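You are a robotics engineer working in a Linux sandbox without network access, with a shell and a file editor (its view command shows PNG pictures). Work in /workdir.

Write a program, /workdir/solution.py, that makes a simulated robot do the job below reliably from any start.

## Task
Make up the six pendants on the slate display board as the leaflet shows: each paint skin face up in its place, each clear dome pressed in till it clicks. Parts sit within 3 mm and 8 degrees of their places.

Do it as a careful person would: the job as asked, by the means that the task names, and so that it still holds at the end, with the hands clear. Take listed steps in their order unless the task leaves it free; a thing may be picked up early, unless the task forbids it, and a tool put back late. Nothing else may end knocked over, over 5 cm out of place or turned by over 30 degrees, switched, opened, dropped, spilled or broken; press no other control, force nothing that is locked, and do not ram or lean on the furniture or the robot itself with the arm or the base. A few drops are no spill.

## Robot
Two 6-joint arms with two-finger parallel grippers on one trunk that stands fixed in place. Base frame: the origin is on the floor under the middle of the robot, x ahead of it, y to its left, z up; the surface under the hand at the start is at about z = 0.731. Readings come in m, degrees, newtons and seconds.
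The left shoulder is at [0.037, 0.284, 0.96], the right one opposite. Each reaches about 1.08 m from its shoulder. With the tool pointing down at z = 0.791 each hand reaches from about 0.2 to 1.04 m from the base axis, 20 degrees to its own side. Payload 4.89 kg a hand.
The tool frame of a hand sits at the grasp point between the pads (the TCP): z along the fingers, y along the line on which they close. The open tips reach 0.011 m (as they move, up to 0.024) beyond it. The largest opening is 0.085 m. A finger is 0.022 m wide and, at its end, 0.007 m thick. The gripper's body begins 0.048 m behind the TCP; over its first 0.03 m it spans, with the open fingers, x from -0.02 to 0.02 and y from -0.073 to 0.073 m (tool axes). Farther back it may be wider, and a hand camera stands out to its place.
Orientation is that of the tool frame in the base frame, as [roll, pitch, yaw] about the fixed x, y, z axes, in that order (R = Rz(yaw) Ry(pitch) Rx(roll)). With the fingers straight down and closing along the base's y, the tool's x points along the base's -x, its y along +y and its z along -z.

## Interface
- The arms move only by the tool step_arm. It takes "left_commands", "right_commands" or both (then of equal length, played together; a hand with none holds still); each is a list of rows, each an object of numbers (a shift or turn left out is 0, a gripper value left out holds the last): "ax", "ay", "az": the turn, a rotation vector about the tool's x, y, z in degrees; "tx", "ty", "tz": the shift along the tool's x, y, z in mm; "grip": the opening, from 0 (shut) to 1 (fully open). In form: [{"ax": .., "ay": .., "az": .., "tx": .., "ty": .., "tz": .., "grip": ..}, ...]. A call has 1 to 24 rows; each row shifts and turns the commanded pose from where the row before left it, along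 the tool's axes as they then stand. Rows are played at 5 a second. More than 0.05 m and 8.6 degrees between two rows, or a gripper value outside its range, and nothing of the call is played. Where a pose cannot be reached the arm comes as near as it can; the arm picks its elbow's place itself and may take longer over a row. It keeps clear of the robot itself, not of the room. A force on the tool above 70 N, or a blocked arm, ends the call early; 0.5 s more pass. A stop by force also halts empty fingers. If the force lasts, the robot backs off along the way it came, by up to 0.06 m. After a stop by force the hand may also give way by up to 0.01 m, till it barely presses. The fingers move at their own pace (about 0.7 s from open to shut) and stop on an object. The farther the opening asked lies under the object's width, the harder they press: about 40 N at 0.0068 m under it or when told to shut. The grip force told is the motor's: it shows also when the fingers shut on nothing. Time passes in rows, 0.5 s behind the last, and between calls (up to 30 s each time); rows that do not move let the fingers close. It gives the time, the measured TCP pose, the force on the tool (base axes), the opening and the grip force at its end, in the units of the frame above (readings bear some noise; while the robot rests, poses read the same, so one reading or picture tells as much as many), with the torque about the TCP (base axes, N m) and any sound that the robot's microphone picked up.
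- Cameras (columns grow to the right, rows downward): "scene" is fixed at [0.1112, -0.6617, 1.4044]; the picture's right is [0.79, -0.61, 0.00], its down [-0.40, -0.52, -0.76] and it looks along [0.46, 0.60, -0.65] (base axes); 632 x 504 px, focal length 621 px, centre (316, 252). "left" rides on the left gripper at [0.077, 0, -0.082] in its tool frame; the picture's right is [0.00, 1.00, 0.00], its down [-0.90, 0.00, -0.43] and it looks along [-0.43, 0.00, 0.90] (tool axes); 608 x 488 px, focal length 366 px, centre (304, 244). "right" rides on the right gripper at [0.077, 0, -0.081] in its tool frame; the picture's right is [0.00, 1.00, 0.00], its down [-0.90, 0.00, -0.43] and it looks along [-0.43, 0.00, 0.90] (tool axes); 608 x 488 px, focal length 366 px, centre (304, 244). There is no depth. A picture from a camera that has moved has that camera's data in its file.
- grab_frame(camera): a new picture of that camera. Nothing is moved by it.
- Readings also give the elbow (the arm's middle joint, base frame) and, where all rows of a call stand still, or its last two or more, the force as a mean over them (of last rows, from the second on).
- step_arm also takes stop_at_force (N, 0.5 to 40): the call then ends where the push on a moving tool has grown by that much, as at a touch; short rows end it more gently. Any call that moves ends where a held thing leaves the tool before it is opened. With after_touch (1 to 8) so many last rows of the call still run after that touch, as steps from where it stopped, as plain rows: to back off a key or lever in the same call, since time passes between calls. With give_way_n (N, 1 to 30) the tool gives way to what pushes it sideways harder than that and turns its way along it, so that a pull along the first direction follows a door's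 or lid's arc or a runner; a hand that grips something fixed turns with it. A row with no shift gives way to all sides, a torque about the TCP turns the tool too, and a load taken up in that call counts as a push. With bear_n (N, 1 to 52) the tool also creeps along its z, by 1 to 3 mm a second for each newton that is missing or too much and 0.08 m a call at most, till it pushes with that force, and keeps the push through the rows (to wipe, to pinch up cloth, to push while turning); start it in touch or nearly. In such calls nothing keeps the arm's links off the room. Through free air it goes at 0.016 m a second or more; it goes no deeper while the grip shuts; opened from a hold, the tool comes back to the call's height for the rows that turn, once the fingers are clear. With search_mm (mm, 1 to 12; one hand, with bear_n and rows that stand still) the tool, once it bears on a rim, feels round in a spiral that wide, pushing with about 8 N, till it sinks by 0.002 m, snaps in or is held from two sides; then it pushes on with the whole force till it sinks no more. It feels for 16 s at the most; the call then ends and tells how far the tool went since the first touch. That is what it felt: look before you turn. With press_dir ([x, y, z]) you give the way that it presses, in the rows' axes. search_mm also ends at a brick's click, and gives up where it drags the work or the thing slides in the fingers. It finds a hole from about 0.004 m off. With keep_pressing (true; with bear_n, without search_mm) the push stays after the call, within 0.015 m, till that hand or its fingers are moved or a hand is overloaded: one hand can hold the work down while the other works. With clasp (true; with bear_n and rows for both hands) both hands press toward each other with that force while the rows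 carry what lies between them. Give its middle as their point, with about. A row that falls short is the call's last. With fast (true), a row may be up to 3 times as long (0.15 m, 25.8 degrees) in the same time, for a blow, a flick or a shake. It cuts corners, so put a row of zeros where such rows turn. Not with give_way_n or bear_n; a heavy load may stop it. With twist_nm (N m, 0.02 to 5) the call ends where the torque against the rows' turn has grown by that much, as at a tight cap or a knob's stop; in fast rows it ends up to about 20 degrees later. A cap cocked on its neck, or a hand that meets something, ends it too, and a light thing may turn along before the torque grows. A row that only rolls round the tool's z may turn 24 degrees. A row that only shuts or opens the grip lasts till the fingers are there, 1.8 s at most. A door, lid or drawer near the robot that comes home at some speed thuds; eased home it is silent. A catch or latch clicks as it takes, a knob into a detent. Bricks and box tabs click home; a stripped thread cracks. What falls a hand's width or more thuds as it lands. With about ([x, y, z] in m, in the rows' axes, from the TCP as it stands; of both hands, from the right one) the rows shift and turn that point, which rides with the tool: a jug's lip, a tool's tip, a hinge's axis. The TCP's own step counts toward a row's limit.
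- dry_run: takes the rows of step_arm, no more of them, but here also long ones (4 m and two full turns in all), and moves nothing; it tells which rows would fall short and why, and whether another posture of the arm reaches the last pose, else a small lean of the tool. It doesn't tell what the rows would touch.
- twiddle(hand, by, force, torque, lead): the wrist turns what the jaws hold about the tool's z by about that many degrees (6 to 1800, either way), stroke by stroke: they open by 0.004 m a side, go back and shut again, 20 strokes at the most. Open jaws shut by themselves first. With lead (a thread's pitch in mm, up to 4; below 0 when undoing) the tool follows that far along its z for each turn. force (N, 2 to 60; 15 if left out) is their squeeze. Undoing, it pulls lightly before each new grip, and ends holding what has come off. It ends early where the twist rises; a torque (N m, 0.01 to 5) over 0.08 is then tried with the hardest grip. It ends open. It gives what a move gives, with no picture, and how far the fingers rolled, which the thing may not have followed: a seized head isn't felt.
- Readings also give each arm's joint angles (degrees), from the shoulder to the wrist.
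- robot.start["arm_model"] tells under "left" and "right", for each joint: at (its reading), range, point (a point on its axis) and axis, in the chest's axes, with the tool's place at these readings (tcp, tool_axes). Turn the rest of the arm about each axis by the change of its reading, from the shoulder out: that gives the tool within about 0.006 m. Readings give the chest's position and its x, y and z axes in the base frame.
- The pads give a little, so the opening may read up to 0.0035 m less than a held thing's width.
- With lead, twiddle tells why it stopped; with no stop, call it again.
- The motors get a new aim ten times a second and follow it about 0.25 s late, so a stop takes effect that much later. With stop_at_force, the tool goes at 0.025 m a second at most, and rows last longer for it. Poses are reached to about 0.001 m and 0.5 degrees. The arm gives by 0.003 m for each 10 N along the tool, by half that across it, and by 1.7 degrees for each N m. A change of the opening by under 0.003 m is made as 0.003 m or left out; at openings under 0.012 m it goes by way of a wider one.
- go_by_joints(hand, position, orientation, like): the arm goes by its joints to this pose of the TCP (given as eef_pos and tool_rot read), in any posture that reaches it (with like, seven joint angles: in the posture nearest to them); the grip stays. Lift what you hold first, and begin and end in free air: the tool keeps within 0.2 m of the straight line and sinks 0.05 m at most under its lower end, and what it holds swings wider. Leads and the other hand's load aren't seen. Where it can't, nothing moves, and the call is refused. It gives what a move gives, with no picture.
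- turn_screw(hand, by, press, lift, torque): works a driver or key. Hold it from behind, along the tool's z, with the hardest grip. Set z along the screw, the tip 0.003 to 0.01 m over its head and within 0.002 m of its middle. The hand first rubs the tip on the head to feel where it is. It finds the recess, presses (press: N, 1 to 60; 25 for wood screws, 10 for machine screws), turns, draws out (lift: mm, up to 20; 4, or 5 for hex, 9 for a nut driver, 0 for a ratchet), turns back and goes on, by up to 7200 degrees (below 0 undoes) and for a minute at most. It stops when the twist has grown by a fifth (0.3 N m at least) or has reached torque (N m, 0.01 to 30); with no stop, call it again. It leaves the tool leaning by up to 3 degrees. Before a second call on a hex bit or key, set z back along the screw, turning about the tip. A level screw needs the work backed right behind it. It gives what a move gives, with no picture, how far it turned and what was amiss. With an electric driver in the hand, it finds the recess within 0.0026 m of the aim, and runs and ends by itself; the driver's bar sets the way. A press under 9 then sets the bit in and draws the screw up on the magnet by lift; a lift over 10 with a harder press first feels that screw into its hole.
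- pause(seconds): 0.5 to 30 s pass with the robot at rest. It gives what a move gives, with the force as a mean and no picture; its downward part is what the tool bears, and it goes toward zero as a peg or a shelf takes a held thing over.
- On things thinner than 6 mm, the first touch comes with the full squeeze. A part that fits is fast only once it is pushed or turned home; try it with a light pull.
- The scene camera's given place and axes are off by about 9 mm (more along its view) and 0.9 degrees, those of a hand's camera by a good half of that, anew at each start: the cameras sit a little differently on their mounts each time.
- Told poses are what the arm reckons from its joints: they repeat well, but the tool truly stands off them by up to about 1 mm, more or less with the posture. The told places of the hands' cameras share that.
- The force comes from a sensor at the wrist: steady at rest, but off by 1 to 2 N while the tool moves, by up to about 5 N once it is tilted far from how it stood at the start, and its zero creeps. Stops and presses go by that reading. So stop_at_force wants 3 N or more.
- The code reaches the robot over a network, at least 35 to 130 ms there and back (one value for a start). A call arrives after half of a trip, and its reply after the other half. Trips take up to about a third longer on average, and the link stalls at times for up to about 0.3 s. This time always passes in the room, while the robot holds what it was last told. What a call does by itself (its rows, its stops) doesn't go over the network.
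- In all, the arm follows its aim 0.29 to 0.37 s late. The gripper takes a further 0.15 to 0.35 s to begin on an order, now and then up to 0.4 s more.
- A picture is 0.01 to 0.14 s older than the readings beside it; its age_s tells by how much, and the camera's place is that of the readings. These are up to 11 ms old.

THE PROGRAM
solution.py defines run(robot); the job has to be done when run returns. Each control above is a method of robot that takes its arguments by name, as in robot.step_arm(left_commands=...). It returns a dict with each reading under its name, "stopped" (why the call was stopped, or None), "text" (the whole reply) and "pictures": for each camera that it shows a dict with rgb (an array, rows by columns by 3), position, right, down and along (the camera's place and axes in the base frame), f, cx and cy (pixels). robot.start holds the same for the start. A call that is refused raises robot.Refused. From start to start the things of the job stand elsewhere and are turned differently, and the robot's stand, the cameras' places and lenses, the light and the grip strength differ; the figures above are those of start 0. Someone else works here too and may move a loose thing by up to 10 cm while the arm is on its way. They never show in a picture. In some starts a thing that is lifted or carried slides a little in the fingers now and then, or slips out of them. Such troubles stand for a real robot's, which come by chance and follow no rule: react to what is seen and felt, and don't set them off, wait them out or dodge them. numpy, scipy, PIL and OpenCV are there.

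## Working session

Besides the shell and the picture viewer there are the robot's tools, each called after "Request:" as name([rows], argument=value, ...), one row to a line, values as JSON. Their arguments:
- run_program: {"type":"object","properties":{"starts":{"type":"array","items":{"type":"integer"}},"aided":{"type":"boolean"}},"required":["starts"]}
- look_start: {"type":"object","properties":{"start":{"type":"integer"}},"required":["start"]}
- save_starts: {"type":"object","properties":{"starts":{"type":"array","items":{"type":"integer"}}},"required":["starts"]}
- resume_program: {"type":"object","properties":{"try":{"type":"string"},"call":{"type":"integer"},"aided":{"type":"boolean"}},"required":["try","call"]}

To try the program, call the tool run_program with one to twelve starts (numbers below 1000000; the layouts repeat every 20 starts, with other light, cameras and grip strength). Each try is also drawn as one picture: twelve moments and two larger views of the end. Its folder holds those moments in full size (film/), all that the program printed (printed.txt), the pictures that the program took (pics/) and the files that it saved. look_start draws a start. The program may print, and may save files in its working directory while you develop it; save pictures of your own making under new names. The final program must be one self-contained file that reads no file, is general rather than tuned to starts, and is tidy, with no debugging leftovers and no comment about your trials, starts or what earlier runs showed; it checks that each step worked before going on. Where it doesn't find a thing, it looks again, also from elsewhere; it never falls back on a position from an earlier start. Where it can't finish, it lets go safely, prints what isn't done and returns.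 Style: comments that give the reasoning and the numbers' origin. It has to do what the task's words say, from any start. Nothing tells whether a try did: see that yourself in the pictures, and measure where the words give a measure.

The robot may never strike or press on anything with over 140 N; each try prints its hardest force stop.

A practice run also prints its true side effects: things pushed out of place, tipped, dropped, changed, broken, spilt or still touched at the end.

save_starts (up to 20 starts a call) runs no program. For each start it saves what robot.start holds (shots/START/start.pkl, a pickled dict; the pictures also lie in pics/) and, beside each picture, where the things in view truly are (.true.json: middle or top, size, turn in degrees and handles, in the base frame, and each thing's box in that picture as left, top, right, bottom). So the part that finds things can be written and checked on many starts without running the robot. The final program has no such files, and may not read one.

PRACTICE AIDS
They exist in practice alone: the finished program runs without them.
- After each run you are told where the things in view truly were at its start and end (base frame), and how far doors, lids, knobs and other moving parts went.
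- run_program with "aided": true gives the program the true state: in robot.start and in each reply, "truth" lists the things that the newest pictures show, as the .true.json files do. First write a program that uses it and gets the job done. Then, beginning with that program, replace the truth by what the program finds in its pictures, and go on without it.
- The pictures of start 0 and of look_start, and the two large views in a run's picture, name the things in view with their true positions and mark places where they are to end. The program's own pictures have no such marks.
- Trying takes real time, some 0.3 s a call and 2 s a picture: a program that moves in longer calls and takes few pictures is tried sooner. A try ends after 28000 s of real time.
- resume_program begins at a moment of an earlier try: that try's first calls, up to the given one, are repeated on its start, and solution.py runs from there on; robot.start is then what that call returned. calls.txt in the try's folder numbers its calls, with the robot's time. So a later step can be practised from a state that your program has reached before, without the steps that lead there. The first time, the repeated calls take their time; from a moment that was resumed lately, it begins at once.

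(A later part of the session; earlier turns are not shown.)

```bash
cd /workdir; cat src/p4.py
```

```text
# ------------------------------------------------------------------ the arms

class Trouble(Exception):
    """A step did not work out; the text says how."""


DOWN = pose(turn=(0, 180, 0))  # fingers down, closing along y, the camera toward -x
OPEN = 85
TOUCH = 4  # the least force that the wrist's sensor tells safely while the tool moves
CARRY = 62  # height of the tips on the way: clear of the pendants, yet no great fall


def between(start, end, yaw=None, stride=45):
    """Poses from start to end, no farther apart than a row may go (50 mm, 8.6 degrees)."""
    yaw = wrapped(yaw_of(end) - yaw_of(start)) if yaw is None else yaw
    rest = offset(flat(0, 0, 0, yaw) @ start, end)[3:]
    shift = end[:3, 3] - start[:3, 3]
    count = int(max(norm(shift) / stride, (abs(yaw) + norm(rest)) / 8.2)) + 1
    path = []
    for share in np.arange(1, count + 1) / count:
        path.append(flat(0, 0, 0, yaw * share) @ start @ pose(turn=rest * share))
        path[-1][:3, 3] = start[:3, 3] + shift * share
    return path


def carried(tools, points):
    """Points of the tool's frame, for each of many tool poses."""
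    return np.einsum("nij,kj->nki", tools[:, :3, :3], points) + tools[:, None, :3, 3]


class Arm:
    """One arm with its gripper and camera."""

    # From the arm model: upper arm, forearm, the wrist's two offsets, and wrist to TCP.
    UPPER, FORE, ASIDE, LINK, HAND = 425, 392, 134, 100, 242
    # Balls (x, y, z, radius) that enclose the wrist, the gripper's body and the camera.
    BODY = np.array([(0, 0, -242, 62), (0, 0, -190, 52), (0, 0, -140, 46), (0, 0, -95, 48),
                     (77, 0, -90, 36)])

    def __init__(self, robot, name, table):
        self.robot, self.name, self.table, self.other = robot, name, table, None
        self.side = 1 if name == "left" else -1
        self.base = 1000 * np.add(robot.start["chest position"],
                                  robot.start["arm_model"][name]["point"][0])
        self.mount_error, self.calibrated = np.eye(4), False
        self.held, self.in_hand = None, None  # the part in the fingers, and its pose in the tool
        self.bay, self.parked, self.heard = self.bays()[6], False, ""
        self.read(robot.start)
        self.aim = self.pose  # rows count from the commanded pose, which is not told
        self.mount = inv(self.pose) @ View(robot.start["pictures"][name], self).told

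    def read(self, reply):
        turn = Rotation.from_euler("xyz", reply[self.name + "_tool_rot"], degrees=True)
        place = 1000 * np.array(reply[self.name + "_eef_pos"])
        self.pose = pose(place, turn.as_rotvec(degrees=True))
        self.opening = 1000 * reply[self.name + "_width"]
        self.heard += str(reply.get("heard") or "")

    def picture(self):
        return View(self.robot.grab_frame(camera=self.name)["pictures"][self.name], self)

    # -- reach and room

    def posture(self, tools):
        """For tool poses: balls that enclose the arm (centres, radii), the margin to the
        limits of its reach, and the hand's yaw counted on through the last joint."""
        axis, up = tools[:, :3, 2], np.array([0, 0, 1.0])
        wrist = tools[:, :3, 3] - self.HAND * axis
        x, y, _ = (wrist - self.base).T
        swing = np.arcsin(np.minimum(1, self.ASIDE / np.hypot(x, y)))
        heading = np.arctan2(y, x) + self.side * swing
        ahead = np.c_[np.cos(heading), np.sin(heading), 0 * heading]
        outward = self.side * np.cross(up, ahead)
        link = unit(np.cross(axis, self.side * outward))
        knuckle = wrist - self.LINK * link
        forearm_end = knuckle + self.ASIDE * outward
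        out, rise = np.sum((knuckle - self.base) * ahead, axis=1), knuckle[:, 2] - self.base[2]
        span = np.hypot(out, rise)
        lift = np.arctan2(rise, out) + np.arccos(np.clip(
            (self.UPPER ** 2 + span ** 2 - self.FORE ** 2) / (2 * self.UPPER * span), -1, 1))
        upper_arm = np.cos(lift)[:, None] * ahead + np.sin(lift)[:, None] * up
        elbow = self.base + self.UPPER * upper_arm
        roll = np.degrees(np.arctan2(np.sum(np.cross(link, tools[:, :3, 0]) * axis, axis=1),
                                     -np.sum(link * tools[:, :3, 0], axis=1)))
        # The elbow neither folded, stretched nor behind the trunk; the last joint within 175;
        # and the wrist's other joints not bent so far that the gripper meets the forearm.
        margin = np.min([span - 150, 805 - span, self.UPPER * np.cos(lift) + 130,
                         3 * (170 - abs(roll)), 1000 * (0.67 - np.sum(axis * outward, axis=1)),
                         1000 * (0.94 - np.sum(link * unit(elbow - forearm_end), axis=1))], axis=0)
        half, tip = self.opening / 2, tip_of(self.opening)
        hand = list(self.BODY)
        hand += [(0, side * y, z, radius) for side in (-1, 1) for y, z, radius in
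                 ((50, -62, 28), (half + 12, tip - 42, 19), (half + 6, tip - 12, 14))]
        if self.held:
            hand += [(*corner, 0) for corner in apply(self.in_hand, self.held.shape.hull[::10])]
        hand = np.array(hand)
        links = [(knuckle, 65), (forearm_end, 70), (elbow, 80), (self.base + 0 * elbow, 85)]
        links += [(elbow + share * (forearm_end - elbow), 55) for share in (0.25, 0.5, 0.75)]
        links += [(elbow + share * (self.base - elbow) - self.ASIDE * outward, radius)
                  for share, radius in ((0, 85), (0.3, 70), (0.5, 70), (0.7, 70), (1, 90))]
        places, radii = zip(*links)
        centres = np.hstack([carried(tools, hand[:, :3]), np.stack(places, axis=1)])
        return centres, np.r_[hand[:, 3], radii], margin, np.degrees(heading) + roll

    def room(self, tools, alone=False):
        """For tool poses: how much is to spare, in reach and toward walls, leaflets, the
        table and the other arm (if alone: once that is parked). Below 0 is too little."""
        centres, radii, margin, _ = self.posture(np.asarray(tools))
        gaps = self.table.room(centres) - radii - 12
        heights = centres[..., 2] - self.table.z - radii - 20
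        gaps = np.minimum(gaps, np.where(radii > 50, heights, np.inf))  # only the hand may come low
        stance = self.other.bay if alone else self.other.pose
        others, sizes, _, _ = self.other.posture(stance[None])
        spacing = norm(centres[:, :, None] - others[0], axis=3) - sizes
        gaps = np.minimum(gaps, spacing.min(axis=2) - radii - 15)
        return np.minimum(margin, gaps.min(axis=1))

    def route(self, goal):
        """A free path to a goal: straight, or else by a place where the hand has room to turn."""
        least = min(0, self.room([self.aim])[0] - 3)  # from a tight spot, no tighter
        height = max(self.aim[2, 3], goal[2, 3])
        places = [apply(flat(*self.base[:2], height, self.side * angle), (radius, 0, lift))
                  for radius in (400, 520, 640, 760) for angle in range(-75, 31, 15)
                  for lift in (0, 120, 300)]
        places.sort(key=lambda at: norm(at - self.aim[:3, 3]) + norm(at - goal[:3, 3]) + 3 * at[2])
        detours = ([pose(at - end[:3, 3]) @ end for end in (self.aim, goal)] for at in places)
        for stops in itertools.chain([[]], detours):
            stops = np.array([self.aim, *stops, goal])
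            yaws, path = self.posture(stops)[3], []
            for start, end, rough in zip(stops, stops[1:], np.diff(yaws)):
                turn = rough + wrapped(yaw_of(end) - yaw_of(start) - rough)
                path += between(start, end, turn, 28 if self.held else 45)
            if self.room(path).min() >= least:
                return path
        return None

    # -- moving

    def rows(self, path):
        return [dict(zip(("tx", "ty", "tz", "ax", "ay", "az"), offset(start, end).tolist()))
                for start, end in zip([self.aim, *path], path)]

    def play(self, path, opening=None, **options):
        """Send a path as rows. Returns why it was stopped, or None."""
        for first in range(0, len(path), 24):
            rows, before = self.rows(path[first:first + 24]), self.pose
            if opening is not None and first == 0:
                rows[0]["grip"] = float(opening) / OPEN
            reply = self.robot.step_arm(**{self.name + "_commands": rows}, **options)
            self.read(reply)
            self.aim, self.parked = path[first + len(rows) - 1], False
            if reply["stopped"]:
                self.aim = before = self.pose
            if self.held and not self.holding():
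                # It fell a moment before the stop, or else before the call began.
                part = self.let_go()
                part.pose = flat(*before[:2, 3], self.table.z + 10, yaw_of(before @ self.in_hand))
                part.level, part.spread = False, 80
                raise Trouble("the part has slipped out")
            if reply["stopped"]:
                break
        # Small errors are mostly the servos' scatter, so only a part of them is taken over.
        error = offset(self.aim, self.pose)
        self.aim = nudged(self.aim, error * (0.4 if norm(error) < 1.5 else 1))
        return reply["stopped"]

    def follow(self, path, opening=None):
        """Go along a path through free air, and let the arm settle for a row."""
        stopped = self.play(path + path[-1:], opening)
        if stopped:
            raise Trouble(stopped)
        if norm(offset(path[-1], self.pose)) > 5:
            raise Trouble("the arm fell short of its goal")

    def travel(self, goal, opening=None):
        path = self.route(goal)
        if path is None:
            raise Trouble("there is no free way for the arm")
        self.follow(path, opening)

    def rise(self, height):
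        """Go straight up until the tips are so high above the table."""
        for _ in range(2):  # after a push, the first move partly just takes that back
            missing = self.table.z + height - apply(self.pose, (0, 0, tip_of(self.opening)))[2]
            if missing > 3:
                goal = raised(self.aim, missing)
                self.play(between(self.aim, goal, stride=15) + [goal])

    def arrive(self, goal, tolerance=0.35):
        """Come to a nearby pose exactly. The joints stick on steps under a millimetre,
        so each try takes a short run-up."""
        for attempt in range(4):
            run_up = pose((2 * (attempt > 0), 0, 4)) @ goal
            self.follow(between(self.aim, run_up, stride=20) + [run_up]
                        + between(run_up, goal, stride=2.5) + [goal])
            if apart(goal, self.pose) < tolerance:
                break

    def lower(self, depth, stride=1.5):
        """Go straight down by depth, or until something is touched; says whether it was."""
        goal = raised(self.aim, -depth)
        stopped = self.play(between(self.aim, goal, stride=stride) + [goal], stop_at_force=TOUCH)
        if stopped and "as was asked" not in stopped:
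            raise Trouble(stopped)
        return bool(stopped)

    def grip(self, opening):
        self.play([self.aim] * 3, opening)

    def holding(self):
        return abs(self.opening - self.held.shape.width) < 2.2

    def let_go(self):
        part, self.held = self.held, None
        part.pose = self.pose @ self.in_hand
        self.grip(min(OPEN, max(self.opening, part.shape.width) + 6))
        return part

    def stands(self, point, yaws, opening):
        """Possible poses of the upright hand, in these turns, with its tips 10 mm over a point."""
        goals = np.array([raised(flat(*point, yaw), 10 + tip_of(opening)) @ DOWN for yaw in yaws])
        return goals[np.minimum(self.room(goals, True), self.room(raised(goals, 40), True)) > 0]

    def stand_over(self, point, yaws, opening):
        goals = self.stands(point, yaws, opening)
        if len(goals) == 0:
            raise Trouble("the hand cannot stand upright there")
        goal = goals[np.argmin(abs(self.posture(goals)[3] - self.posture(self.aim[None])[3]))]
        self.travel(raised(goal, max(5, self.table.z + CARRY - point[2])))
        self.grip(opening)
        self.arrive(goal, 0.8)

    def bays(self):
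        """Poses in which the arm stands aside, from the farthest out."""
        return [flat(*self.base[:2], self.table.z + 330, self.side * angle)
                @ flat(440, 0, 0, yaw) @ DOWN
                for angle in range(35, -30, -8) for yaw in (0, 60, -60)]

    def park(self):
        """Stand aside, as far out as the walls allow, to leave the table to the other arm."""
        for bay, room in zip(self.bays(), self.room(self.bays())):
            path = self.route(bay) if room > 10 and not self.parked else None
            if path:
                self.follow(path)
                self.bay, self.parked = bay, True

    # -- looking

    def viewpoint(self, point, distance, yaw, lean):
        """The tool pose that shows a point 13 degrees above the picture's middle, clear of
        the fingers. With no lean, that is nearly straight from above."""
        sight = apply(self.mount, distance * pose(turn=(13, 0, 0))[:3, 2])
        return flat(*point, yaw) @ DOWN @ pose(turn=(0, lean, 0)) @ pose(-sight)

    def viewpoints(self, point, distance, yaw, lean=0, alone=False):
        """The possible poses from which to see a point, those most like the one asked first."""
        def unlikeness(option):
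            turn, leaning, farther = option
            return abs(turn) / 8 + abs(leaning - lean) - min(0, leaning) + 60 * farther

        options = itertools.product(range(-180, 180, 15), (-30, -15, 0, 12, 25, 40), (1, 1.3))
        tools = np.array([self.viewpoint(point, distance * farther, yaw + turn, leaning)
                          for turn, leaning, farther in sorted(options, key=unlikeness)])
        return tools[self.room(tools, alone) > 5]

    def look_from(self, goals):
        """A picture from the first of some poses to which there is a way, or None."""
        for goal in goals[:8]:
            path = self.route(goal)
            if path:
                self.follow(path + [goal], OPEN)
                return self.picture()
        return None

    def look_at(self, point, distance, yaw=None, lean=0):
        yaw = yaw_of(self.aim) if yaw is None else yaw
        return self.look_from(self.viewpoints(point, distance, yaw, lean))

    def look_twice(self, point, distance, angle, yaw=None):
        """Two pictures of a point, with about this angle between their lines of sight."""
        first = self.look_at(point, distance, yaw, 25)
        goals = self.viewpoints(point, distance, yaw_of(self.aim), 25 - angle)
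        if first:
            likeness = unit((goals @ self.mount)[:, :3, 3] - point) @ unit(first.eye - point)
            enough = np.cos(np.radians(angle - 5))
            goals = goals[np.argsort(np.maximum(likeness, enough), kind="stable")]
        second = first and self.look_from(goals)
        if not second:
            raise Trouble("the hand cannot get a view of the place")
        return [first, second]

    def look_across(self, point, distance, views):
        """A slanting picture of a point, from as far as may be off the plane of two others."""
        across = unit(np.cross(*(view.eye - point for view in views)))
        goals = self.viewpoints(point, distance, yaw_of(self.aim), 40)
        aside = abs(unit((goals @ self.mount)[:, :3, 3] - point) @ across)
        return self.look_from(goals[np.argsort(-np.minimum(aside, 0.65), kind="stable")])

    def calibrate(self, thing):
        """Find how the camera truly sits on the hand, from views of one large thing from
        several sides: only the true mount puts it at the same place in all of them, and
        at the height at which the fingertips feel it."""
        shape, traces, heights = thing.shape, {}, []
        x, y, _ = thing.pose[:3, 3] - self.base
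        heading, centre = np.degrees(np.arctan2(y, x)), apply(thing.pose, (0, 0, shape.height))
        values = np.zeros(12)  # corrections to the thing's pose and to the mount
        leeway = np.r_[LEVEL, 5, 5, 5, 0.6, 0.6, 0.6]  # the mount's, as the brief gives it

        def residuals(v):
            where, error = nudged(thing.pose, v[:6]), nudged(np.eye(4), v[6:])
            misfits = [trace.misfit(where, view.told @ error) for view, trace in traces.items()]
            return np.concatenate(misfits + [v / leeway, (where[2, 3] - np.array(heights)) / 0.1])

        views = [self.look_at(centre, distance, heading + turn, lean) for turn, lean, distance in
                 ((0, 0, 300), (0, 40, 200), (90, 40, 200), (90, 0, 200),
                  (0, -15, 200), (-90, 0, 200), (-90, 40, 200))]
        # One view alone may settle on a parallel edge; the second time round, the others guide it.
        for view in filter(None, 2 * views):
            guess = nudged(thing.pose, values[:6])
            turns = [flat(0, 0, 0, yaw_of(guess) + yaw) for yaw in (-1.5, 0, 1.5)]
            starts = [guess] + search([view], shape.outline, guess[:3, 3], 40,
                                      guess[2, 3] + np.arange(-27, 28, 3), turns, 2)[:3]
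            starts = [fit([view], shape.edges, start, FREE)[0] for start in starts]
            where, score = max((fit([view], shape.edges, start, FREE, 8) for start in starts),
                               key=SCORE)
            if score > 0.55:
                traces[view] = Trace(view, shape.edges, where)
                values = improve(residuals, improve(residuals, values))
                self.mount_error = nudged(np.eye(4), values[6:])
        self.mount_error = np.eye(4)
        # In Trace.misfit's units, this allows the edges one pixel of error on average.
        if len(traces) < 4 or norm(residuals(values)) > np.sqrt(40 * len(traces)) / 0.3:
            raise Trouble(f"the views of the {shape.name} do not agree")
        # This spot is bare on the board, on a strip and on the skin rest alike.
        spot = apply(nudged(thing.pose, values[:6]), (30, 0, shape.height))
        self.stand_over(spot, yaw_of(thing.pose) + np.arange(0, 360, 90), 0)
        if self.lower(14):
            heights.append(self.pose[2, 3] - tip_of(0) - shape.height)
        self.rise(CARRY)
        if not heights or abs(heights[0] + shape.height - spot[2]) > 4:
            raise Trouble(f"the {shape.name} is not felt where it is seen")
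        values = improve(residuals, values)
        thing.pose, self.mount_error = nudged(thing.pose, values[:6]), nudged(np.eye(4), values[6:])
        self.calibrated = True
```

```bash
cd /workdir; sed -n 1,330p src/p5.py
```

```text
# ------------------------------------------------------------------- the job

# How far above its foot the tips hold a part: a little more than it sinks into its seat.
# Skin and dome have too low a side for that; they are let go in the bezel's mouth.
BITE = {STRIP: 6.5, BEZEL: 5.5, SKIN: 0.3, DOME: 3.2}
# How far under its width the grip is asked to close: 7 gives the full force.
SQUEEZE = {STRIP: 7, BEZEL: 7, SKIN: 4, DOME: 7}


def grasp(shape, yaw, lean, along=0, higher=0):
    """A tool pose in the part's frame. A leaning hand holds with the lower corner of its pads."""
    inset = 10 * np.sqrt(abs(lean) / 45)
    height = BITE[shape] + higher + (10 - inset) * np.sin(np.radians(abs(lean)))
    return (flat(along, 0, height, yaw) @ DOWN @ pose(turn=(0, lean, 0))
            @ pose((np.sign(lean) * inset, 0, -tip_of(shape.width))))


class Seat:
    """A place that the leaflet shows a part in."""

    def __init__(self, name, shape, parent, local, colour=None):
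        self.name, self.shape, self.colour = name, shape, colour
        self.parent, self.local = parent, local
        self.part, self.tries = None, 0

    @property
    def holder(self):
        return self.parent.part

    @property
    def yaw(self):
        return self.parent.yaw if self.parent else yaw_of(self.part.pose)

    @property
    def pose(self):
        return flat(*apply(self.holder.pose, self.local[:3, 3]), self.yaw)

    @property
    def depth(self):
        return self.holder.shape.height - self.local[2, 3]

    def choices(self):
        """The poses that fill it; only a dome may be turned at will."""
        yaws = range(0, 360, 30) if self.shape is DOME else [0]
        return [self.pose @ flat(0, 0, 0, yaw) for yaw in yaws]


def plain_ways(part):
    """The ways to hold a part: tool poses at the part and relative to its place, and costs."""
    shape = part.shape
    options = np.array(list(itertools.product(
        range(0, 360, 15 if shape.round else 180), (0, 8, -8, 16, -16, 28, -28, 40),
        (0,) if shape.round else (0, 25, -25, 50, -50),
        (0,) if part.level else (0.3 - BITE[shape], 0, 1.8))))
    grasps = np.array([grasp(shape, *option) for option in options])
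    _, lean, along, higher = options.T
    return part.pose @ grasps, grasps, abs(lean) + 0.3 * abs(along) + 4 * higher


def turning_ways(part):
    """The like for an overturned part. The hand grips it across a level diameter and swings
    from one lean to another; tilted by less than 70, a part that is let go falls on its foot.
    At the table the camera limits the lean to -50, and the wrist to 65."""
    shape, (x, y, _) = part.shape, part.pose[:3, 2]
    base = flat(*part.middle - shape.middle, np.degrees(np.arctan2(y, x)))
    # If leaning keeps failing where the part lies, that is first taken elsewhere.
    leans, ways = (0,) if len(part.failures) % 4 == 3 else (0, 25, -25, 45, -50, 65), []
    for yaw, first, second in itertools.product(range(0, 360, 15), leans, leans):
        pick, release = base @ grasp(shape, yaw, first), grasp(shape, 0, second)
        in_hand = inv(pick) @ part.pose
        loop = apply(part.pose, (0, 27, 2)) - part.middle
        pinched = shape is BEZEL and abs(loop @ pick[:3, 1]) > 15 and loop[2] > -8
        if abs(in_hand[1, 2]) < 0.1 and not pinched:
            left = tilt_of(release @ in_hand)
            if left < 67 or first == second == 0:  # the latter only brings it into the open
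                ways.append((pick, raised(release, -shape.bottom(release @ in_hand)),
                             0.3 * (abs(first) + abs(second)) + left))
    return [np.array(column) for column in zip(*ways)]


class Transfer:
    """The best way for one arm to take a part to one of some places, and what it costs."""

    def __init__(self, arm, part, places):
        shape, table = part.shape, arm.table
        self.arm, self.part = arm, part
        picks, releases, cost = part.overturned and turning_ways(part) or plain_ways(part)
        # The outsides of the fingers, opened by 3 mm a side, and of the gripper's body,
        # at the grip and on the way down to it.
        half, tip = shape.width / 2 + 3, tip_of(shape.width)
        outside = [(x, side * (half + y), tip - z) for side in (-1, 1) for x in (-11, -4, 4, 11)
                   for y, z in ((0, 0), (7, 0), (14, 10), (16, 25), (25, 42))]
        outside += itertools.product((-22, 22), range(-72, 73, 18), (-35, -48, -62))
        fingers = np.hstack([carried(picks, outside) + (0, 0, rise) for rise in (0.8, 10)])
        gaps = np.where(fingers[..., 2].min(axis=1) > table.z, 12.0, 0)
        for thing in table.neighbours(part):
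            # A finger that stays above a thing is not in its way, however near.
            over = fingers[..., 2] > apply(thing.pose, thing.shape.hull)[:, 2].max()
            gaps = np.minimum(gaps, np.where(over, 12, thing.distance(fingers)).min(axis=1))
        turns, failures = arm.posture(picks)[3], part.failures.count(arm)
        cost += (self.cramp(picks) + np.where(gaps < 0.5, np.inf, 1.5 * (12 - gaps))
                 + 100 * abs(picks[:, 2, 1]) + 0.02 * abs(turns - arm.posture(arm.aim[None])[3])
                 # After each failure, the hand tries from another side.
                 + min(3, failures) * (5 + 5 * np.cos(np.radians(2 * turns + 137 * failures))))
        costs = [cost + self.cramp(tools) + 0.01 * abs(arm.posture(tools)[3] - turns)
                 for tools in np.array(places)[:, None] @ releases]
        self.choice, best = np.unravel_index(np.argmin(costs), np.shape(costs))
        self.cost, self.grasp = np.min(costs), inv(part.pose) @ picks[best]
        self.place = places[self.choice] @ releases[best] @ inv(self.grasp)
        self.opening = shape.width + 6 + np.clip(gaps[best] - 2, 0, 8)

    def cramp(self, tools):
        """A cost for working at these poses: none with ample room, endless without any."""
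        arm, table = self.arm, self.arm.table
        room = np.minimum(*(arm.room(raised(tools, rise), alone=True) for rise in (0, 50)))
        # A leaning hand comes low, but nothing stands higher than the pendants, at 46 mm.
        centres = carried(tools, arm.BODY[:, :3])
        low = centres[..., 2] - arm.BODY[:, 3] < table.z + 46
        gaps = np.full(low.shape, np.inf)
        gaps[low] = np.min([thing.distance(centres[low]) for thing in table.things
                            if thing is not self.part], axis=0)
        blocked = (room < 2) | (gaps < arm.BODY[:, 3]).any(axis=1)
        return np.where(blocked, np.inf, 0.4 * np.maximum(0, 30 - room))


class Job:
    """The leaflet's steps, and the skills that they take."""

    TRIES = 16  # rounds for one seat before it is given up

    def __init__(self, robot):
        self.robot, self.table = robot, Table()
        self.arm, other = Arm(robot, "left", self.table), Arm(robot, "right", self.table)
        self.arm.other, other.other = other, self.arm
        self.board = Seat("board", BOARD, None, None)
        strips = [Seat(f"{row} strip", STRIP, self.board, recess)
                  for row, recess in zip(("upper", "lower"), RECESSES)]
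        bezels, skins, domes = [], [], []
        for strip, colours in zip(strips, COLOURS):
            for pocket, colour in zip(POCKETS, colours):
                bezels.append(Seat(f"bezel of the {colour} pendant", BEZEL, strip, pocket))
                skins.append(Seat(f"{colour} skin", SKIN, bezels[-1], SKIN_SEAT, colour))
                domes.append(Seat(f"dome of the {colour} pendant", DOME, bezels[-1], DOME_SEAT))
        self.seats = strips + bezels + skins + domes
        self.part = None  # the one being worked on
        self.first_hold = None  # its pose in the tool when the fingers closed
        self.missed = None  # where a part was last looked for
        self.patterns = {}  # each skin's marbling, the right way up

    # -- getting to know the table

    def survey(self):
        """Look round from above the start, where there is room, then find the board."""
        table, views = self.table, []
        for arm in (self.arm, self.arm.other):
            arm.travel(flat(arm.aim[0, 3] - 60, arm.aim[1, 3], table.z + 410) @ DOWN, OPEN)
            home = arm.aim[:3, 3]
            for yaw, lean in ((0, 25), (0, -20), (arm.side * 80, 0), (0, 0)):
                path = between(arm.aim, flat(*home, yaw) @ DOWN @ pose(turn=(0, lean, 0)))
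                if arm.room(path).min() >= min(0, arm.room([arm.aim])[0] - 3):
                    arm.follow(path + path[-1:])
                views.append(arm.picture())
        self.map(views)
        further = self.sweep(self.arm.aim[:3, 3], 800, 470)
        while not (table.all(BOARD) and table.leaflets):
            views.append(next(further, None))
            if views[-1] is None:
                raise Trouble("the board and its leaflet were not found")
            self.map(views[-1:])
        self.board.part = table.all(BOARD)[0]
        table.surveyed, table.z = True, self.board.part.pose[2, 3]
        for arm in (self.arm.other, self.arm):  # now, while the board is bare
            self.attempt(self.use, arm)
        # With the true height and camera, the same pictures give a better map.
        table.seen[:] = table.green[:] = False
        for thing in table.things:
            thing.sighting = np.inf
        self.map(views)
        for view in views:
            table.spot_round(view)
        self.attempt(self.look, self.board.part.middle, 300)
        # Board and rest look the same both ways round; "up" is the way toward the leaflet.
        for thing in table.all(BOARD) + table.all(REST):
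            backward = thing.pose[:3, 1] @ table.frame[:3, 0] < 0
            thing.pose = flat(*thing.pose[:2, 3], table.z, yaw_of(thing.pose) + 180 * backward)

    def map(self, views):
        for view in views:
            self.table.chart(view)
            self.table.spot_large(view)
        self.table.find_leaflets()

    def switch_to(self, arm):
        arm.other.park()
        self.arm = arm

    def use(self, arm):
        """Let this arm work, after calibrating it on the best thing that it can get round."""
        self.switch_to(arm)
        for attempt in range(6):
            if arm.calibrated:
                return
            anchors = [thing for thing in self.table.things if thing.shape in (BOARD, STRIP, REST)
                       and not any(seat.part and seat.holder is thing for seat in self.seats)]
            # The hand gets round all that lies 400 to 800 mm from the shoulder.
            anchors.sort(key=lambda thing: max(200, abs(apart(thing.pose, pose(arm.base)) - 600)))
            anchor = anchors[attempt // 2 % len(anchors)]
            if not self.attempt(arm.calibrate, anchor):
                self.attempt(self.look, anchor.middle, 350)
            elif not arm.other.calibrated:
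                self.table.z = anchor.pose[2, 3]  # at first, all these stand on the top
        if not arm.calibrated:
            raise Trouble(f"the {arm.name} camera could not be calibrated")

    def look(self, point, distance):
        view = self.arm.look_at(point, distance)
        if view is None:
            raise Trouble("the hand cannot get a view of the place")
        self.table.spot(view)

    def tour(self, centre, radius, distance):
        """Points that cover the table round a centre if seen from this distance, working
        outward. For each, an arm that can see it takes over."""
        points = [point for point in self.table.lattice(0.6 * distance, 0.25 * distance)
                  if norm((point - centre)[:2]) < radius] or [centre]
        for arm in (self.arm, self.arm.other):
            pending, points = points, []
            while pending:
                pending.sort(key=lambda at: norm((at - centre)[:2]) + apart(pose(at), arm.aim))
                point = pending.pop(0)
                if len(arm.viewpoints(point, distance, 0, alone=True)):
                    self.switch_to(arm)
                    yield point
                else:
                    points.append(point)

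    def sweep(self, centre, radius, distance):
        return filter(None, (self.arm.look_at(point, distance)
                             for point in self.tour(centre, radius, distance)))

    def hunt(self, seat):
        """Search for a part, a look at a time: round the place where one went missing, then
        everywhere, then near that place for one that has fallen on edge, then from closer up."""
        for radius, distance in ((0, 320), (260, 300), (750, 380), (250, 250), (750, 240)):
            for point in self.tour(self.missed, radius, distance):
                if radius == 250:
                    part = Thing(seat.shape, pose(point), seat.colour)
                    part.level, part.spread = False, 80
                    yield self.attempt(self.measure, part)
                else:
                    yield self.attempt(self.look, point, distance)

    def find(self, seat):
        """A loose part for a seat: the nearest that is known, else one searched for."""
        for _ in itertools.chain([None], self.hunt(seat)):
            parts = [part for part in self.table.all(seat.shape)
                     if not part.seated and part.colour == seat.colour]
            if parts:
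                # One that has fallen comes first, as it may be in the way.
                return min(parts, key=lambda part: (len(part.failures) // 3, part.level,
                                                    apart(part.pose, seat.pose)))
        seat.tries += self.TRIES // 2
        raise Trouble("no such part was found")

    # -- taking a part

    def direct(self, part, seat):
        """The better arm's transfer of a part into a seat; changing arms costs a little."""
        return min((Transfer(arm, part, seat.choices()) for arm in (self.arm, self.arm.other)),
                   key=lambda transfer: (transfer.cost + 8 * (transfer.arm is not self.arm),
                                         norm(part.middle - transfer.arm.base)))

    def plan(self, part, seat):
        """The transfer to make next, if any, and whether it ends in the seat. If no arm can do
        that in one grip, or the part does not lie on its foot, it first goes to a free spot."""
        transfer = self.direct(part, seat)
        if part.level and not part.overturned and transfer.cost < 55:
            return transfer, True
        front = self.board.part.middle - 120 * self.table.frame[:3, 0]
        spots = self.table.free_spots(part)
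        openness = np.minimum(self.table.bareness(spots, part), 130) * 4 * part.overturned
        detour = norm(spots - front, axis=1) + 0.7 * norm(spots - part.middle, axis=1)
        spots = spots[np.argsort(detour - openness)]
        makeshift = None
        for spot, arm in itertools.product(spots[:150:3], (self.arm, self.arm.other)):
            transfer = Transfer(arm, part, [flat(*spot, yaw) for yaw in range(0, 360, 30)])
            there = Thing(part.shape, flat(*spot, yaw_of(transfer.place)))
            if (transfer.cost < np.inf and apart(there.pose, part.pose) > 60
                    and self.direct(there, seat).cost < 30):
                if tilt_of(transfer.place) < 70:
                    return transfer, False
                makeshift = makeshift or transfer
        return makeshift, False

    def stand_over(self, *stance):
        """Bring an upright hand over a point, changing arms if need be; returns that arm."""
        if len(self.arm.stands(*stance)) == 0 < len(self.arm.other.stands(*stance)):
            self.use(self.arm.other)
        self.arm.stand_over(*stance)
        return self.arm

    def drag(self, part):
        """Draw a part that the fingers cannot get round into the open, under their shut tips."""
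        hull = apply(part.pose, part.shape.hull)
        hindrances = [thing for thing in self.table.neighbours(part)
                      if thing.top > hull[:, 2].min() + 2]
        if any(thing.shape is BEZEL and thing.distance(hull).max() < 1.5 for thing in hindrances):
            raise Trouble("the part lies deep in a bezel, where the fingers cannot move it")

        def freedom(yaw):
            way = hull + np.outer((10, 20, 30), flat(0, 0, 0, yaw)[:3, 1])[:, None]
            inward = apply(inv(self.table.frame), way)[..., 0] - self.table.low[0] - 30
            gaps = [thing.beside(way) for thing in hindrances] + [self.table.room(way) - 80, inward]
            return np.minimum(np.min(gaps, axis=2), 30).sum() + 3 * np.min(gaps)

        yaw = max(range(0, 360, 15), key=freedom)
        arm = self.stand_over((*part.middle[:2], hull[:, 2].max()), (yaw, yaw + 180), 0)
        if not arm.lower(8 + np.ptp(hull[:, 2])):
            self.table.forget(part)
            raise Trouble("the part is not felt where it is seen")
        shift = pose(30 * flat(0, 0, 0, yaw)[:3, 1])
        arm.play([arm.aim] * 3 + between(arm.aim, shift @ arm.aim, stride=3), bear_n=TOUCH)
        part.pose, part.spread = shift @ part.pose, 45
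        arm.rise(CARRY)

    def measure(self, part, yaw=None):
        """Look at a part from several sides, and list it only if it is there. Returns the views."""
        distance = part.spread + (170 if part.shape.round else 270)
```

```bash
cd /workdir; sed -n 330,660p src/p5.py
```

```text
        distance = part.spread + (170 if part.shape.round else 270)
        views = self.arm.look_twice(part.middle, distance, 40, yaw)
        if part.shape.round and not part.level:
            views += filter(None, [self.arm.look_across(part.middle, distance, views)])
        self.table.forget(part)
        if self.table.locate(views, part):
            self.table.things.append(part)
        return views

    def examine(self, transfer):
        """Measure the part that is to be taken, and take note of what lies round it."""
        part, table = transfer.part, self.table
        self.missed = part.middle
        views = self.measure(part, yaw_of(part.pose @ transfer.grasp))
        if part not in table.things:
            self.look(self.missed, 330)
            raise Trouble("the part is no longer where it was seen")
        table.spot(views[0], large=not (part.shape.round and part.level), keep=part)
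        if part.shape is SKIN:
            self.orient(part, least_glare(views, part.pose))

    def orient(self, skin, view):
        """Give a skin's pose the turn of its marbling. On the rest, that stands as in the
        leaflet; anywhere else, it is compared with how it looked there."""
        rests = self.table.all(REST)
        posted = skin.level and abs(skin.pose[2, 3] - self.table.z - POST.height) < 0.1
        if posted or skin.colour not in self.patterns:
            yaw = yaw_of(rests[0].pose) if rests else yaw_of(self.table.frame) - 90
            skin.pose = skin.pose @ flat(0, 0, 0, yaw - yaw_of(skin.pose))
            self.patterns[skin.colour] = pattern_of(view, skin.pose)
        else:
            likeness = (pattern_of(view, skin.pose) * self.patterns[skin.colour].conj()).sum(axis=0)
            skin.pose = skin.pose @ flat(0, 0, 0, np.argmax(np.fft.irfft(likeness, 360)))

    def pick(self, transfer):
        arm, part, shape = self.arm, transfer.part, transfer.part.shape
        goal = part.pose @ transfer.grasp
        tips = apply(goal, [(x, 0, tip_of(shape.width)) for x in (-10, 10)])
        above = apply(part.pose, shape.hull)[:, 2].max() - tips[:, 2].min() + 6
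        arm.travel(raised(goal, above + 32), OPEN)
        arm.grip(transfer.opening)
        arm.arrive(raised(goal, above), 2)
        if not part.overturned:  # from so steep a lean the camera would add nothing
            where, score = fit([arm.picture()], shape.edges, part.pose, LYING, 6)
            if score < 0.33:
                part.spread = 45
                raise Trouble("the part is not under the fingers")
            part.pose, goal = where, where @ transfer.grasp
        if apart(goal, arm.pose) > 0.8:
            arm.arrive(raised(goal, above), 0.7)
        arm.lower(above, 3)
        if arm.pose[2, 3] - goal[2, 3] > 2:
            raise Trouble("the fingers met something on the way down")
        arm.grip(shape.width - SQUEEZE[shape])
        arm.held, arm.in_hand = part, inv(arm.pose) @ part.pose
        if not arm.holding():
            arm.let_go()
            raise Trouble("the fingers did not close on the part")
        arm.in_hand[1, 3] -= apply(arm.in_hand, shape.middle)[1]  # the pads have centred it
        if not part.overturned:
            where, score = fit([arm.picture()], shape.edges, arm.pose @ arm.in_hand,
                               np.array([2, 1, 0.1, 0.2, 0.2, 3]), 3)
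            if score > CHANCE:
                arm.in_hand = inv(arm.pose) @ where
        self.first_hold = arm.in_hand
        arm.rise(CARRY + 15 * part.overturned)

    def check_hold(self):
        """Measure how the part sits in the fingers, where its weight may have drawn it down.
        Returns the view with the part masked, for measuring what is below."""
        arm, part, view = self.arm, self.arm.held, self.arm.picture()
        leeway = np.array([0.3, 0.3, 2, 1, 1, 0.5] if part.shape.round else [1, 0.5, 2, 1, 6, 0.5])
        where, score = max((fit([view], part.shape.edges, raised(arm.pose @ self.first_hold, -drop),
                                leeway, 0) for drop in (0, 1.5, 3, 4.5, 6)), key=SCORE)
        if score > CHANCE:
            arm.in_hand = inv(arm.pose) @ where
            arm.in_hand[2, 3] = max(arm.in_hand[2, 3], self.first_hold[2, 3])
        part.pose = arm.pose @ arm.in_hand
        return view.without([part])

    # -- putting it down

    def carry(self, place, aside=0):
        """Bring the held part over a place, or so far beside it toward the camera's side."""
        arm, shape = self.arm, self.arm.held.shape
        for share in (1, 0.5, 0):
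            goal = place @ inv(arm.in_hand)
            goal[:2, 3] += share * aside * unit(goal[:2, 0])
            goal[2, 3] += self.table.z + CARRY - BITE[shape] - shape.bottom(place)
            if arm.room([goal])[0] > 0:
                break
        arm.travel(goal)
        arm.follow([goal])

    def lay_down(self, place):
        """Set the held part on the bare table."""
        arm, part = self.arm, self.arm.held
        self.carry(place)
        self.check_hold()
        self.carry(place)
        height = (place @ inv(arm.in_hand))[2, 3]
        arm.lower(arm.aim[2, 3] - height + 2, 3)
        if arm.pose[2, 3] > height + 11:  # more than a loop that points down can make
            self.table.avoid(place[:3, 3])
            raise Trouble("something lies on the spot")
        arm.let_go()
        part.pose = flat(*place[:2, 3], self.table.z, yaw_of(place))
        part.level = tilt_of(place) < 5
        part.spread = Thing.SPREAD + min(40, int(tilt_of(place) / 2))  # tilted, it may tumble
        arm.rise(CARRY)

    def locate_holder(self, seat, views):
        """Measure what the seat is part of; says whether it is where it should be."""
        holder = seat.holder
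        edges, others = holder.shape.edges, []
        if holder.shape is BEZEL:
            edges = BEZEL.outline  # the rest is hidden by pocket and skin
        else:
            others = [other.part for other in self.seats if other.part and other.holder is holder]
        views = [view.without(others) for view in views]
        where, score = max((fit(views, edges, holder.pose, LYING, slide) for slide in (0, 7)),
                           key=SCORE)
        if score > 0.5:
            yaw = seat.yaw if holder.shape is BEZEL else yaw_of(where)
            holder.pose = flat(*where[:2, 3], holder.pose[2, 3], yaw)
        return score > 0.5

    def insert(self, seat, choice):
        """Lower the held part into its seat and let go."""
        arm, shape = self.arm, seat.shape
        # From a little aside, the camera sees past a round part, or to the end of a recess.
        self.carry(seat.choices()[choice], -32 if shape.round else 45)
        if not self.locate_holder(seat, [self.check_hold()]):
            raise Trouble(f"the {seat.holder.shape.name} is not where it was")
        self.carry(seat.choices()[choice])
        depth = min(seat.depth, BITE[shape])  # by then the part or the fingers have come down

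        def probe(shift):
            """Lower the part so far off the seat's middle; returns how deep it gets."""
            goal = seat.choices()[choice] @ inv(arm.in_hand) @ pose((*shift, 0))
            arm.arrive(raised(goal, seat.depth + 8))
            arm.lower(8 + depth + 1.5)
            sunk = seat.holder.top - (arm.pose @ arm.in_hand)[2, 3]
            if sunk < -5:
                raise Trouble("something lies on the seat")
            return sunk

        # Seats have 0.6 mm of play or more, so probes 1 mm apart cannot all miss.
        depths = {}
        for shift in ((0, 0), (1, 0), (-1, 0), (0, 1), (0, -1), (2, 0), (-2, 0)):
            depths[shift] = probe(shift)
            # A part that has slid down unseen seems to stop short, but less so in its seat.
            if depths[shift] - min(0, *depths.values()) > depth - 1.4 or shape is SKIN:
                break
        else:
            probe(max(depths, key=lambda shift: depths[shift] - 0.5 * norm(shift)))
        arm.let_go()
        arm.rise(CARRY)

    def sits(self, seat, part):
        """Look whether a part is in its seat, well within 3 mm and 8 degrees."""
        views = self.arm.look_twice(seat.pose[:3, 3], 190 if part.shape.round else 290, 35)
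        if not self.table.locate(views, part):
            return False
        cover = [] if part.shape is SKIN else [part]  # a skin lies under the bezel's rim
        self.locate_holder(seat, [view.without(cover) for view in views])
        error = offset(seat.pose @ pose(part.shape.middle), part.pose @ pose(part.shape.middle))
        if part.shape is SKIN:
            self.orient(part, least_glare(views, part.pose))
            error[3:] = 0  # the shiny wall blurs its tilt, but so low down it must lie flat
        low = error[2] < (1.8 if part.shape.round else 3)  # on the rim it would be 4 or more
        return low and norm(error[:2]) < 1.8 and norm(error[3:]) < 6

    def gather(self, seat):
        """Push a skin or dome that hangs on the rim into the mouth: the fingers close on
        the bezel's axis just above the rim, from two directions."""
        narrow, wide = seat.shape.width + 0.6, 62
        point = apply(seat.holder.pose, (0, 0, BEZEL.height + 0.8 + tip_of(narrow) - tip_of(wide)))
        for yaw in (seat.yaw + 45, seat.yaw - 45):
            arm = self.stand_over(point, (yaw, yaw + 180), wide)
            if not arm.lower(10, 2):
                arm.grip(narrow)
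                arm.grip(narrow + 10)
            arm.rise(CARRY)

    def press(self, seat):
        """Press a dome home with the shut fingertips; says whether it clicked."""
        home = apply(seat.pose, (0, 0, DOME.height))
        arm = self.stand_over(home, yaw_of(self.arm.aim) + np.arange(0, 360, 30), 0)
        # In the mouth a dome stands 1.5 mm proud; on the rim it would be 4.7.
        if arm.lower(12) and arm.pose[2, 3] - tip_of(0) - home[2] < 3.2:
            for force in (14, 26, 38, 52):  # push fits take up to 45 N
                if force > 14 and "snap" in arm.heard:
                    break
                arm.play([arm.aim] * 6, bear_n=force)
            # The arm has yielded by about 0.5 mm for each newton, which is taken back first.
            arm.play(between(arm.aim, raised(arm.aim, 36), stride=12) + [raised(arm.aim, 36)])
        arm.rise(CARRY)
        return "snap" in arm.heard + arm.other.heard

    def accept(self, seat, part):
        """Note that a part sits in its seat."""
        x, y = (part.pose if seat.shape in (STRIP, BEZEL) else seat.pose)[:2, 3]
        part.pose = flat(x, y, seat.pose[2, 3], yaw_of(part.pose))
        seat.part, part.seated, part.level = part, True, True
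        self.arm.heard = self.arm.other.heard = ""
        for thing in self.table.all(part.shape):
            if apart(thing.pose, part.pose) <= 12:
                self.table.forget(thing)
        self.table.things.insert(0, part)

    def secure(self, seat, part):
        """Make a part that has come down on its seat sit in it; says whether it does."""
        for second in (False, True) if seat.holder.shape is BEZEL else (False,):
            if second:
                self.gather(seat)
            if self.press(seat) if seat.shape is DOME else self.sits(seat, part):
                self.accept(seat, part)
                return True
        return False

    # -- the loop

    def fill(self, seat):
        """One round for a seat: fetch a part and put it in, or at least nearer."""
        part = self.part = self.find(seat)
        transfer = self.direct(part, seat)
        for _ in range(3):
            self.use(transfer.arm)
            self.examine(transfer)
            if apart(part.pose, seat.pose) < 12 and self.secure(seat, part):
                return
            transfer, final = self.plan(part, seat)
            if transfer is None:
                self.drag(part)
                return
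            if transfer.arm is self.arm:
                break
        self.use(transfer.arm)
        self.pick(transfer)
        if not final:
            self.lay_down(transfer.place)
            part.failures.clear()
            return
        self.insert(seat, transfer.choice)
        if not self.secure(seat, part):
            part.level = False
            raise Trouble("the part does not sit in its seat")

    def empty_hand(self):
        """Lay the held part on the nearest free spot; failing that, on whatever is below."""
        arm, part = self.arm, self.arm.held
        for _ in range(3):
            held = arm.pose @ arm.in_hand
            places = [pose(spot - (*held[:2, 3], part.shape.bottom(held))) @ held
                      for spot in self.table.free_spots(part)]
            places = [place for place in places if arm.room([place @ inv(arm.in_hand)])[0] > 20]
            if arm.held and places:
                self.attempt(self.lay_down, min(places, key=lambda place: apart(place, arm.pose)))
                arm.rise(CARRY)
        if arm.held:
            arm.lower(CARRY + 20, 3)
            arm.let_go()
            part.level, part.spread = False, 45
            arm.rise(CARRY)

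    def recover(self, seat):
        """After trouble, empty the hand safely and take a fresh look at the work."""
        arm, part = self.arm, self.part
        arm.rise(CARRY)
        if arm.held:
            self.empty_hand()
            self.look(self.board.part.middle, 350)
            self.follow_board()
            empty = not any(other.part for other in self.seats if other.parent is seat.parent)
            if empty and seat.parent.parent and not self.sits(seat.parent, seat.holder):
                seat.holder.seated, seat.holder.spread, seat.parent.part = False, 80, None
        elif part and part.spread > 45 and apart(part.pose, seat.pose) < 25:
            self.secure(seat, part)  # it may have fallen right into its seat
        # A dome that has fallen into the mouth cannot be seen there, only felt.
        if seat.shape is DOME and not seat.part and self.press(seat):
            self.accept(seat, Thing(DOME, seat.pose))

    def follow_board(self):
        """What sits on the board goes along if that is moved."""
        for seat in self.seats:
            if seat.part and apart(seat.part.pose, seat.pose) > 3:
                seat.part.pose = seat.pose

    def next_seat(self):
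        """The first open seat in the leaflet's order that has all its parts under it."""
        for index, seat in enumerate(self.seats):
            under = [seat.parent] + [other for other in self.seats[:index]
                                     if other.shape is SKIN and other.parent is seat.parent]
            if not seat.part and seat.tries < self.TRIES and all(other.part for other in under):
                return seat
        return None

    def attempt(self, step, *arguments):
        """Run a step; says whether it went through. A picture with nothing usable in it can
        leave the numerics without data, which also only calls for another look."""
        try:
            step(*arguments)
        except (Trouble, self.robot.Refused, cv2.error, ValueError) as trouble:
            print("Trouble:", trouble)
            return False
        return True

    def work(self):
        if any(self.attempt(self.survey) for _ in range(2)):
            self.missed = self.board.part.pose[:3, 3]
            while seat := self.next_seat():
                seat.tries, self.part = seat.tries + 1, None
                if not self.attempt(self.fill, seat):
                    if self.part:
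                        self.part.failures.append(self.arm)
                    any(self.attempt(self.recover, seat) for _ in range(3))
                self.follow_board()
        self.attempt(self.arm.rise, 150)
        missing = [seat.name for seat in self.seats if not seat.part]
        print("Not done: " + ", ".join(missing) if missing else "All six pendants are made up.")


def run(robot):
    Job(robot).work()
```

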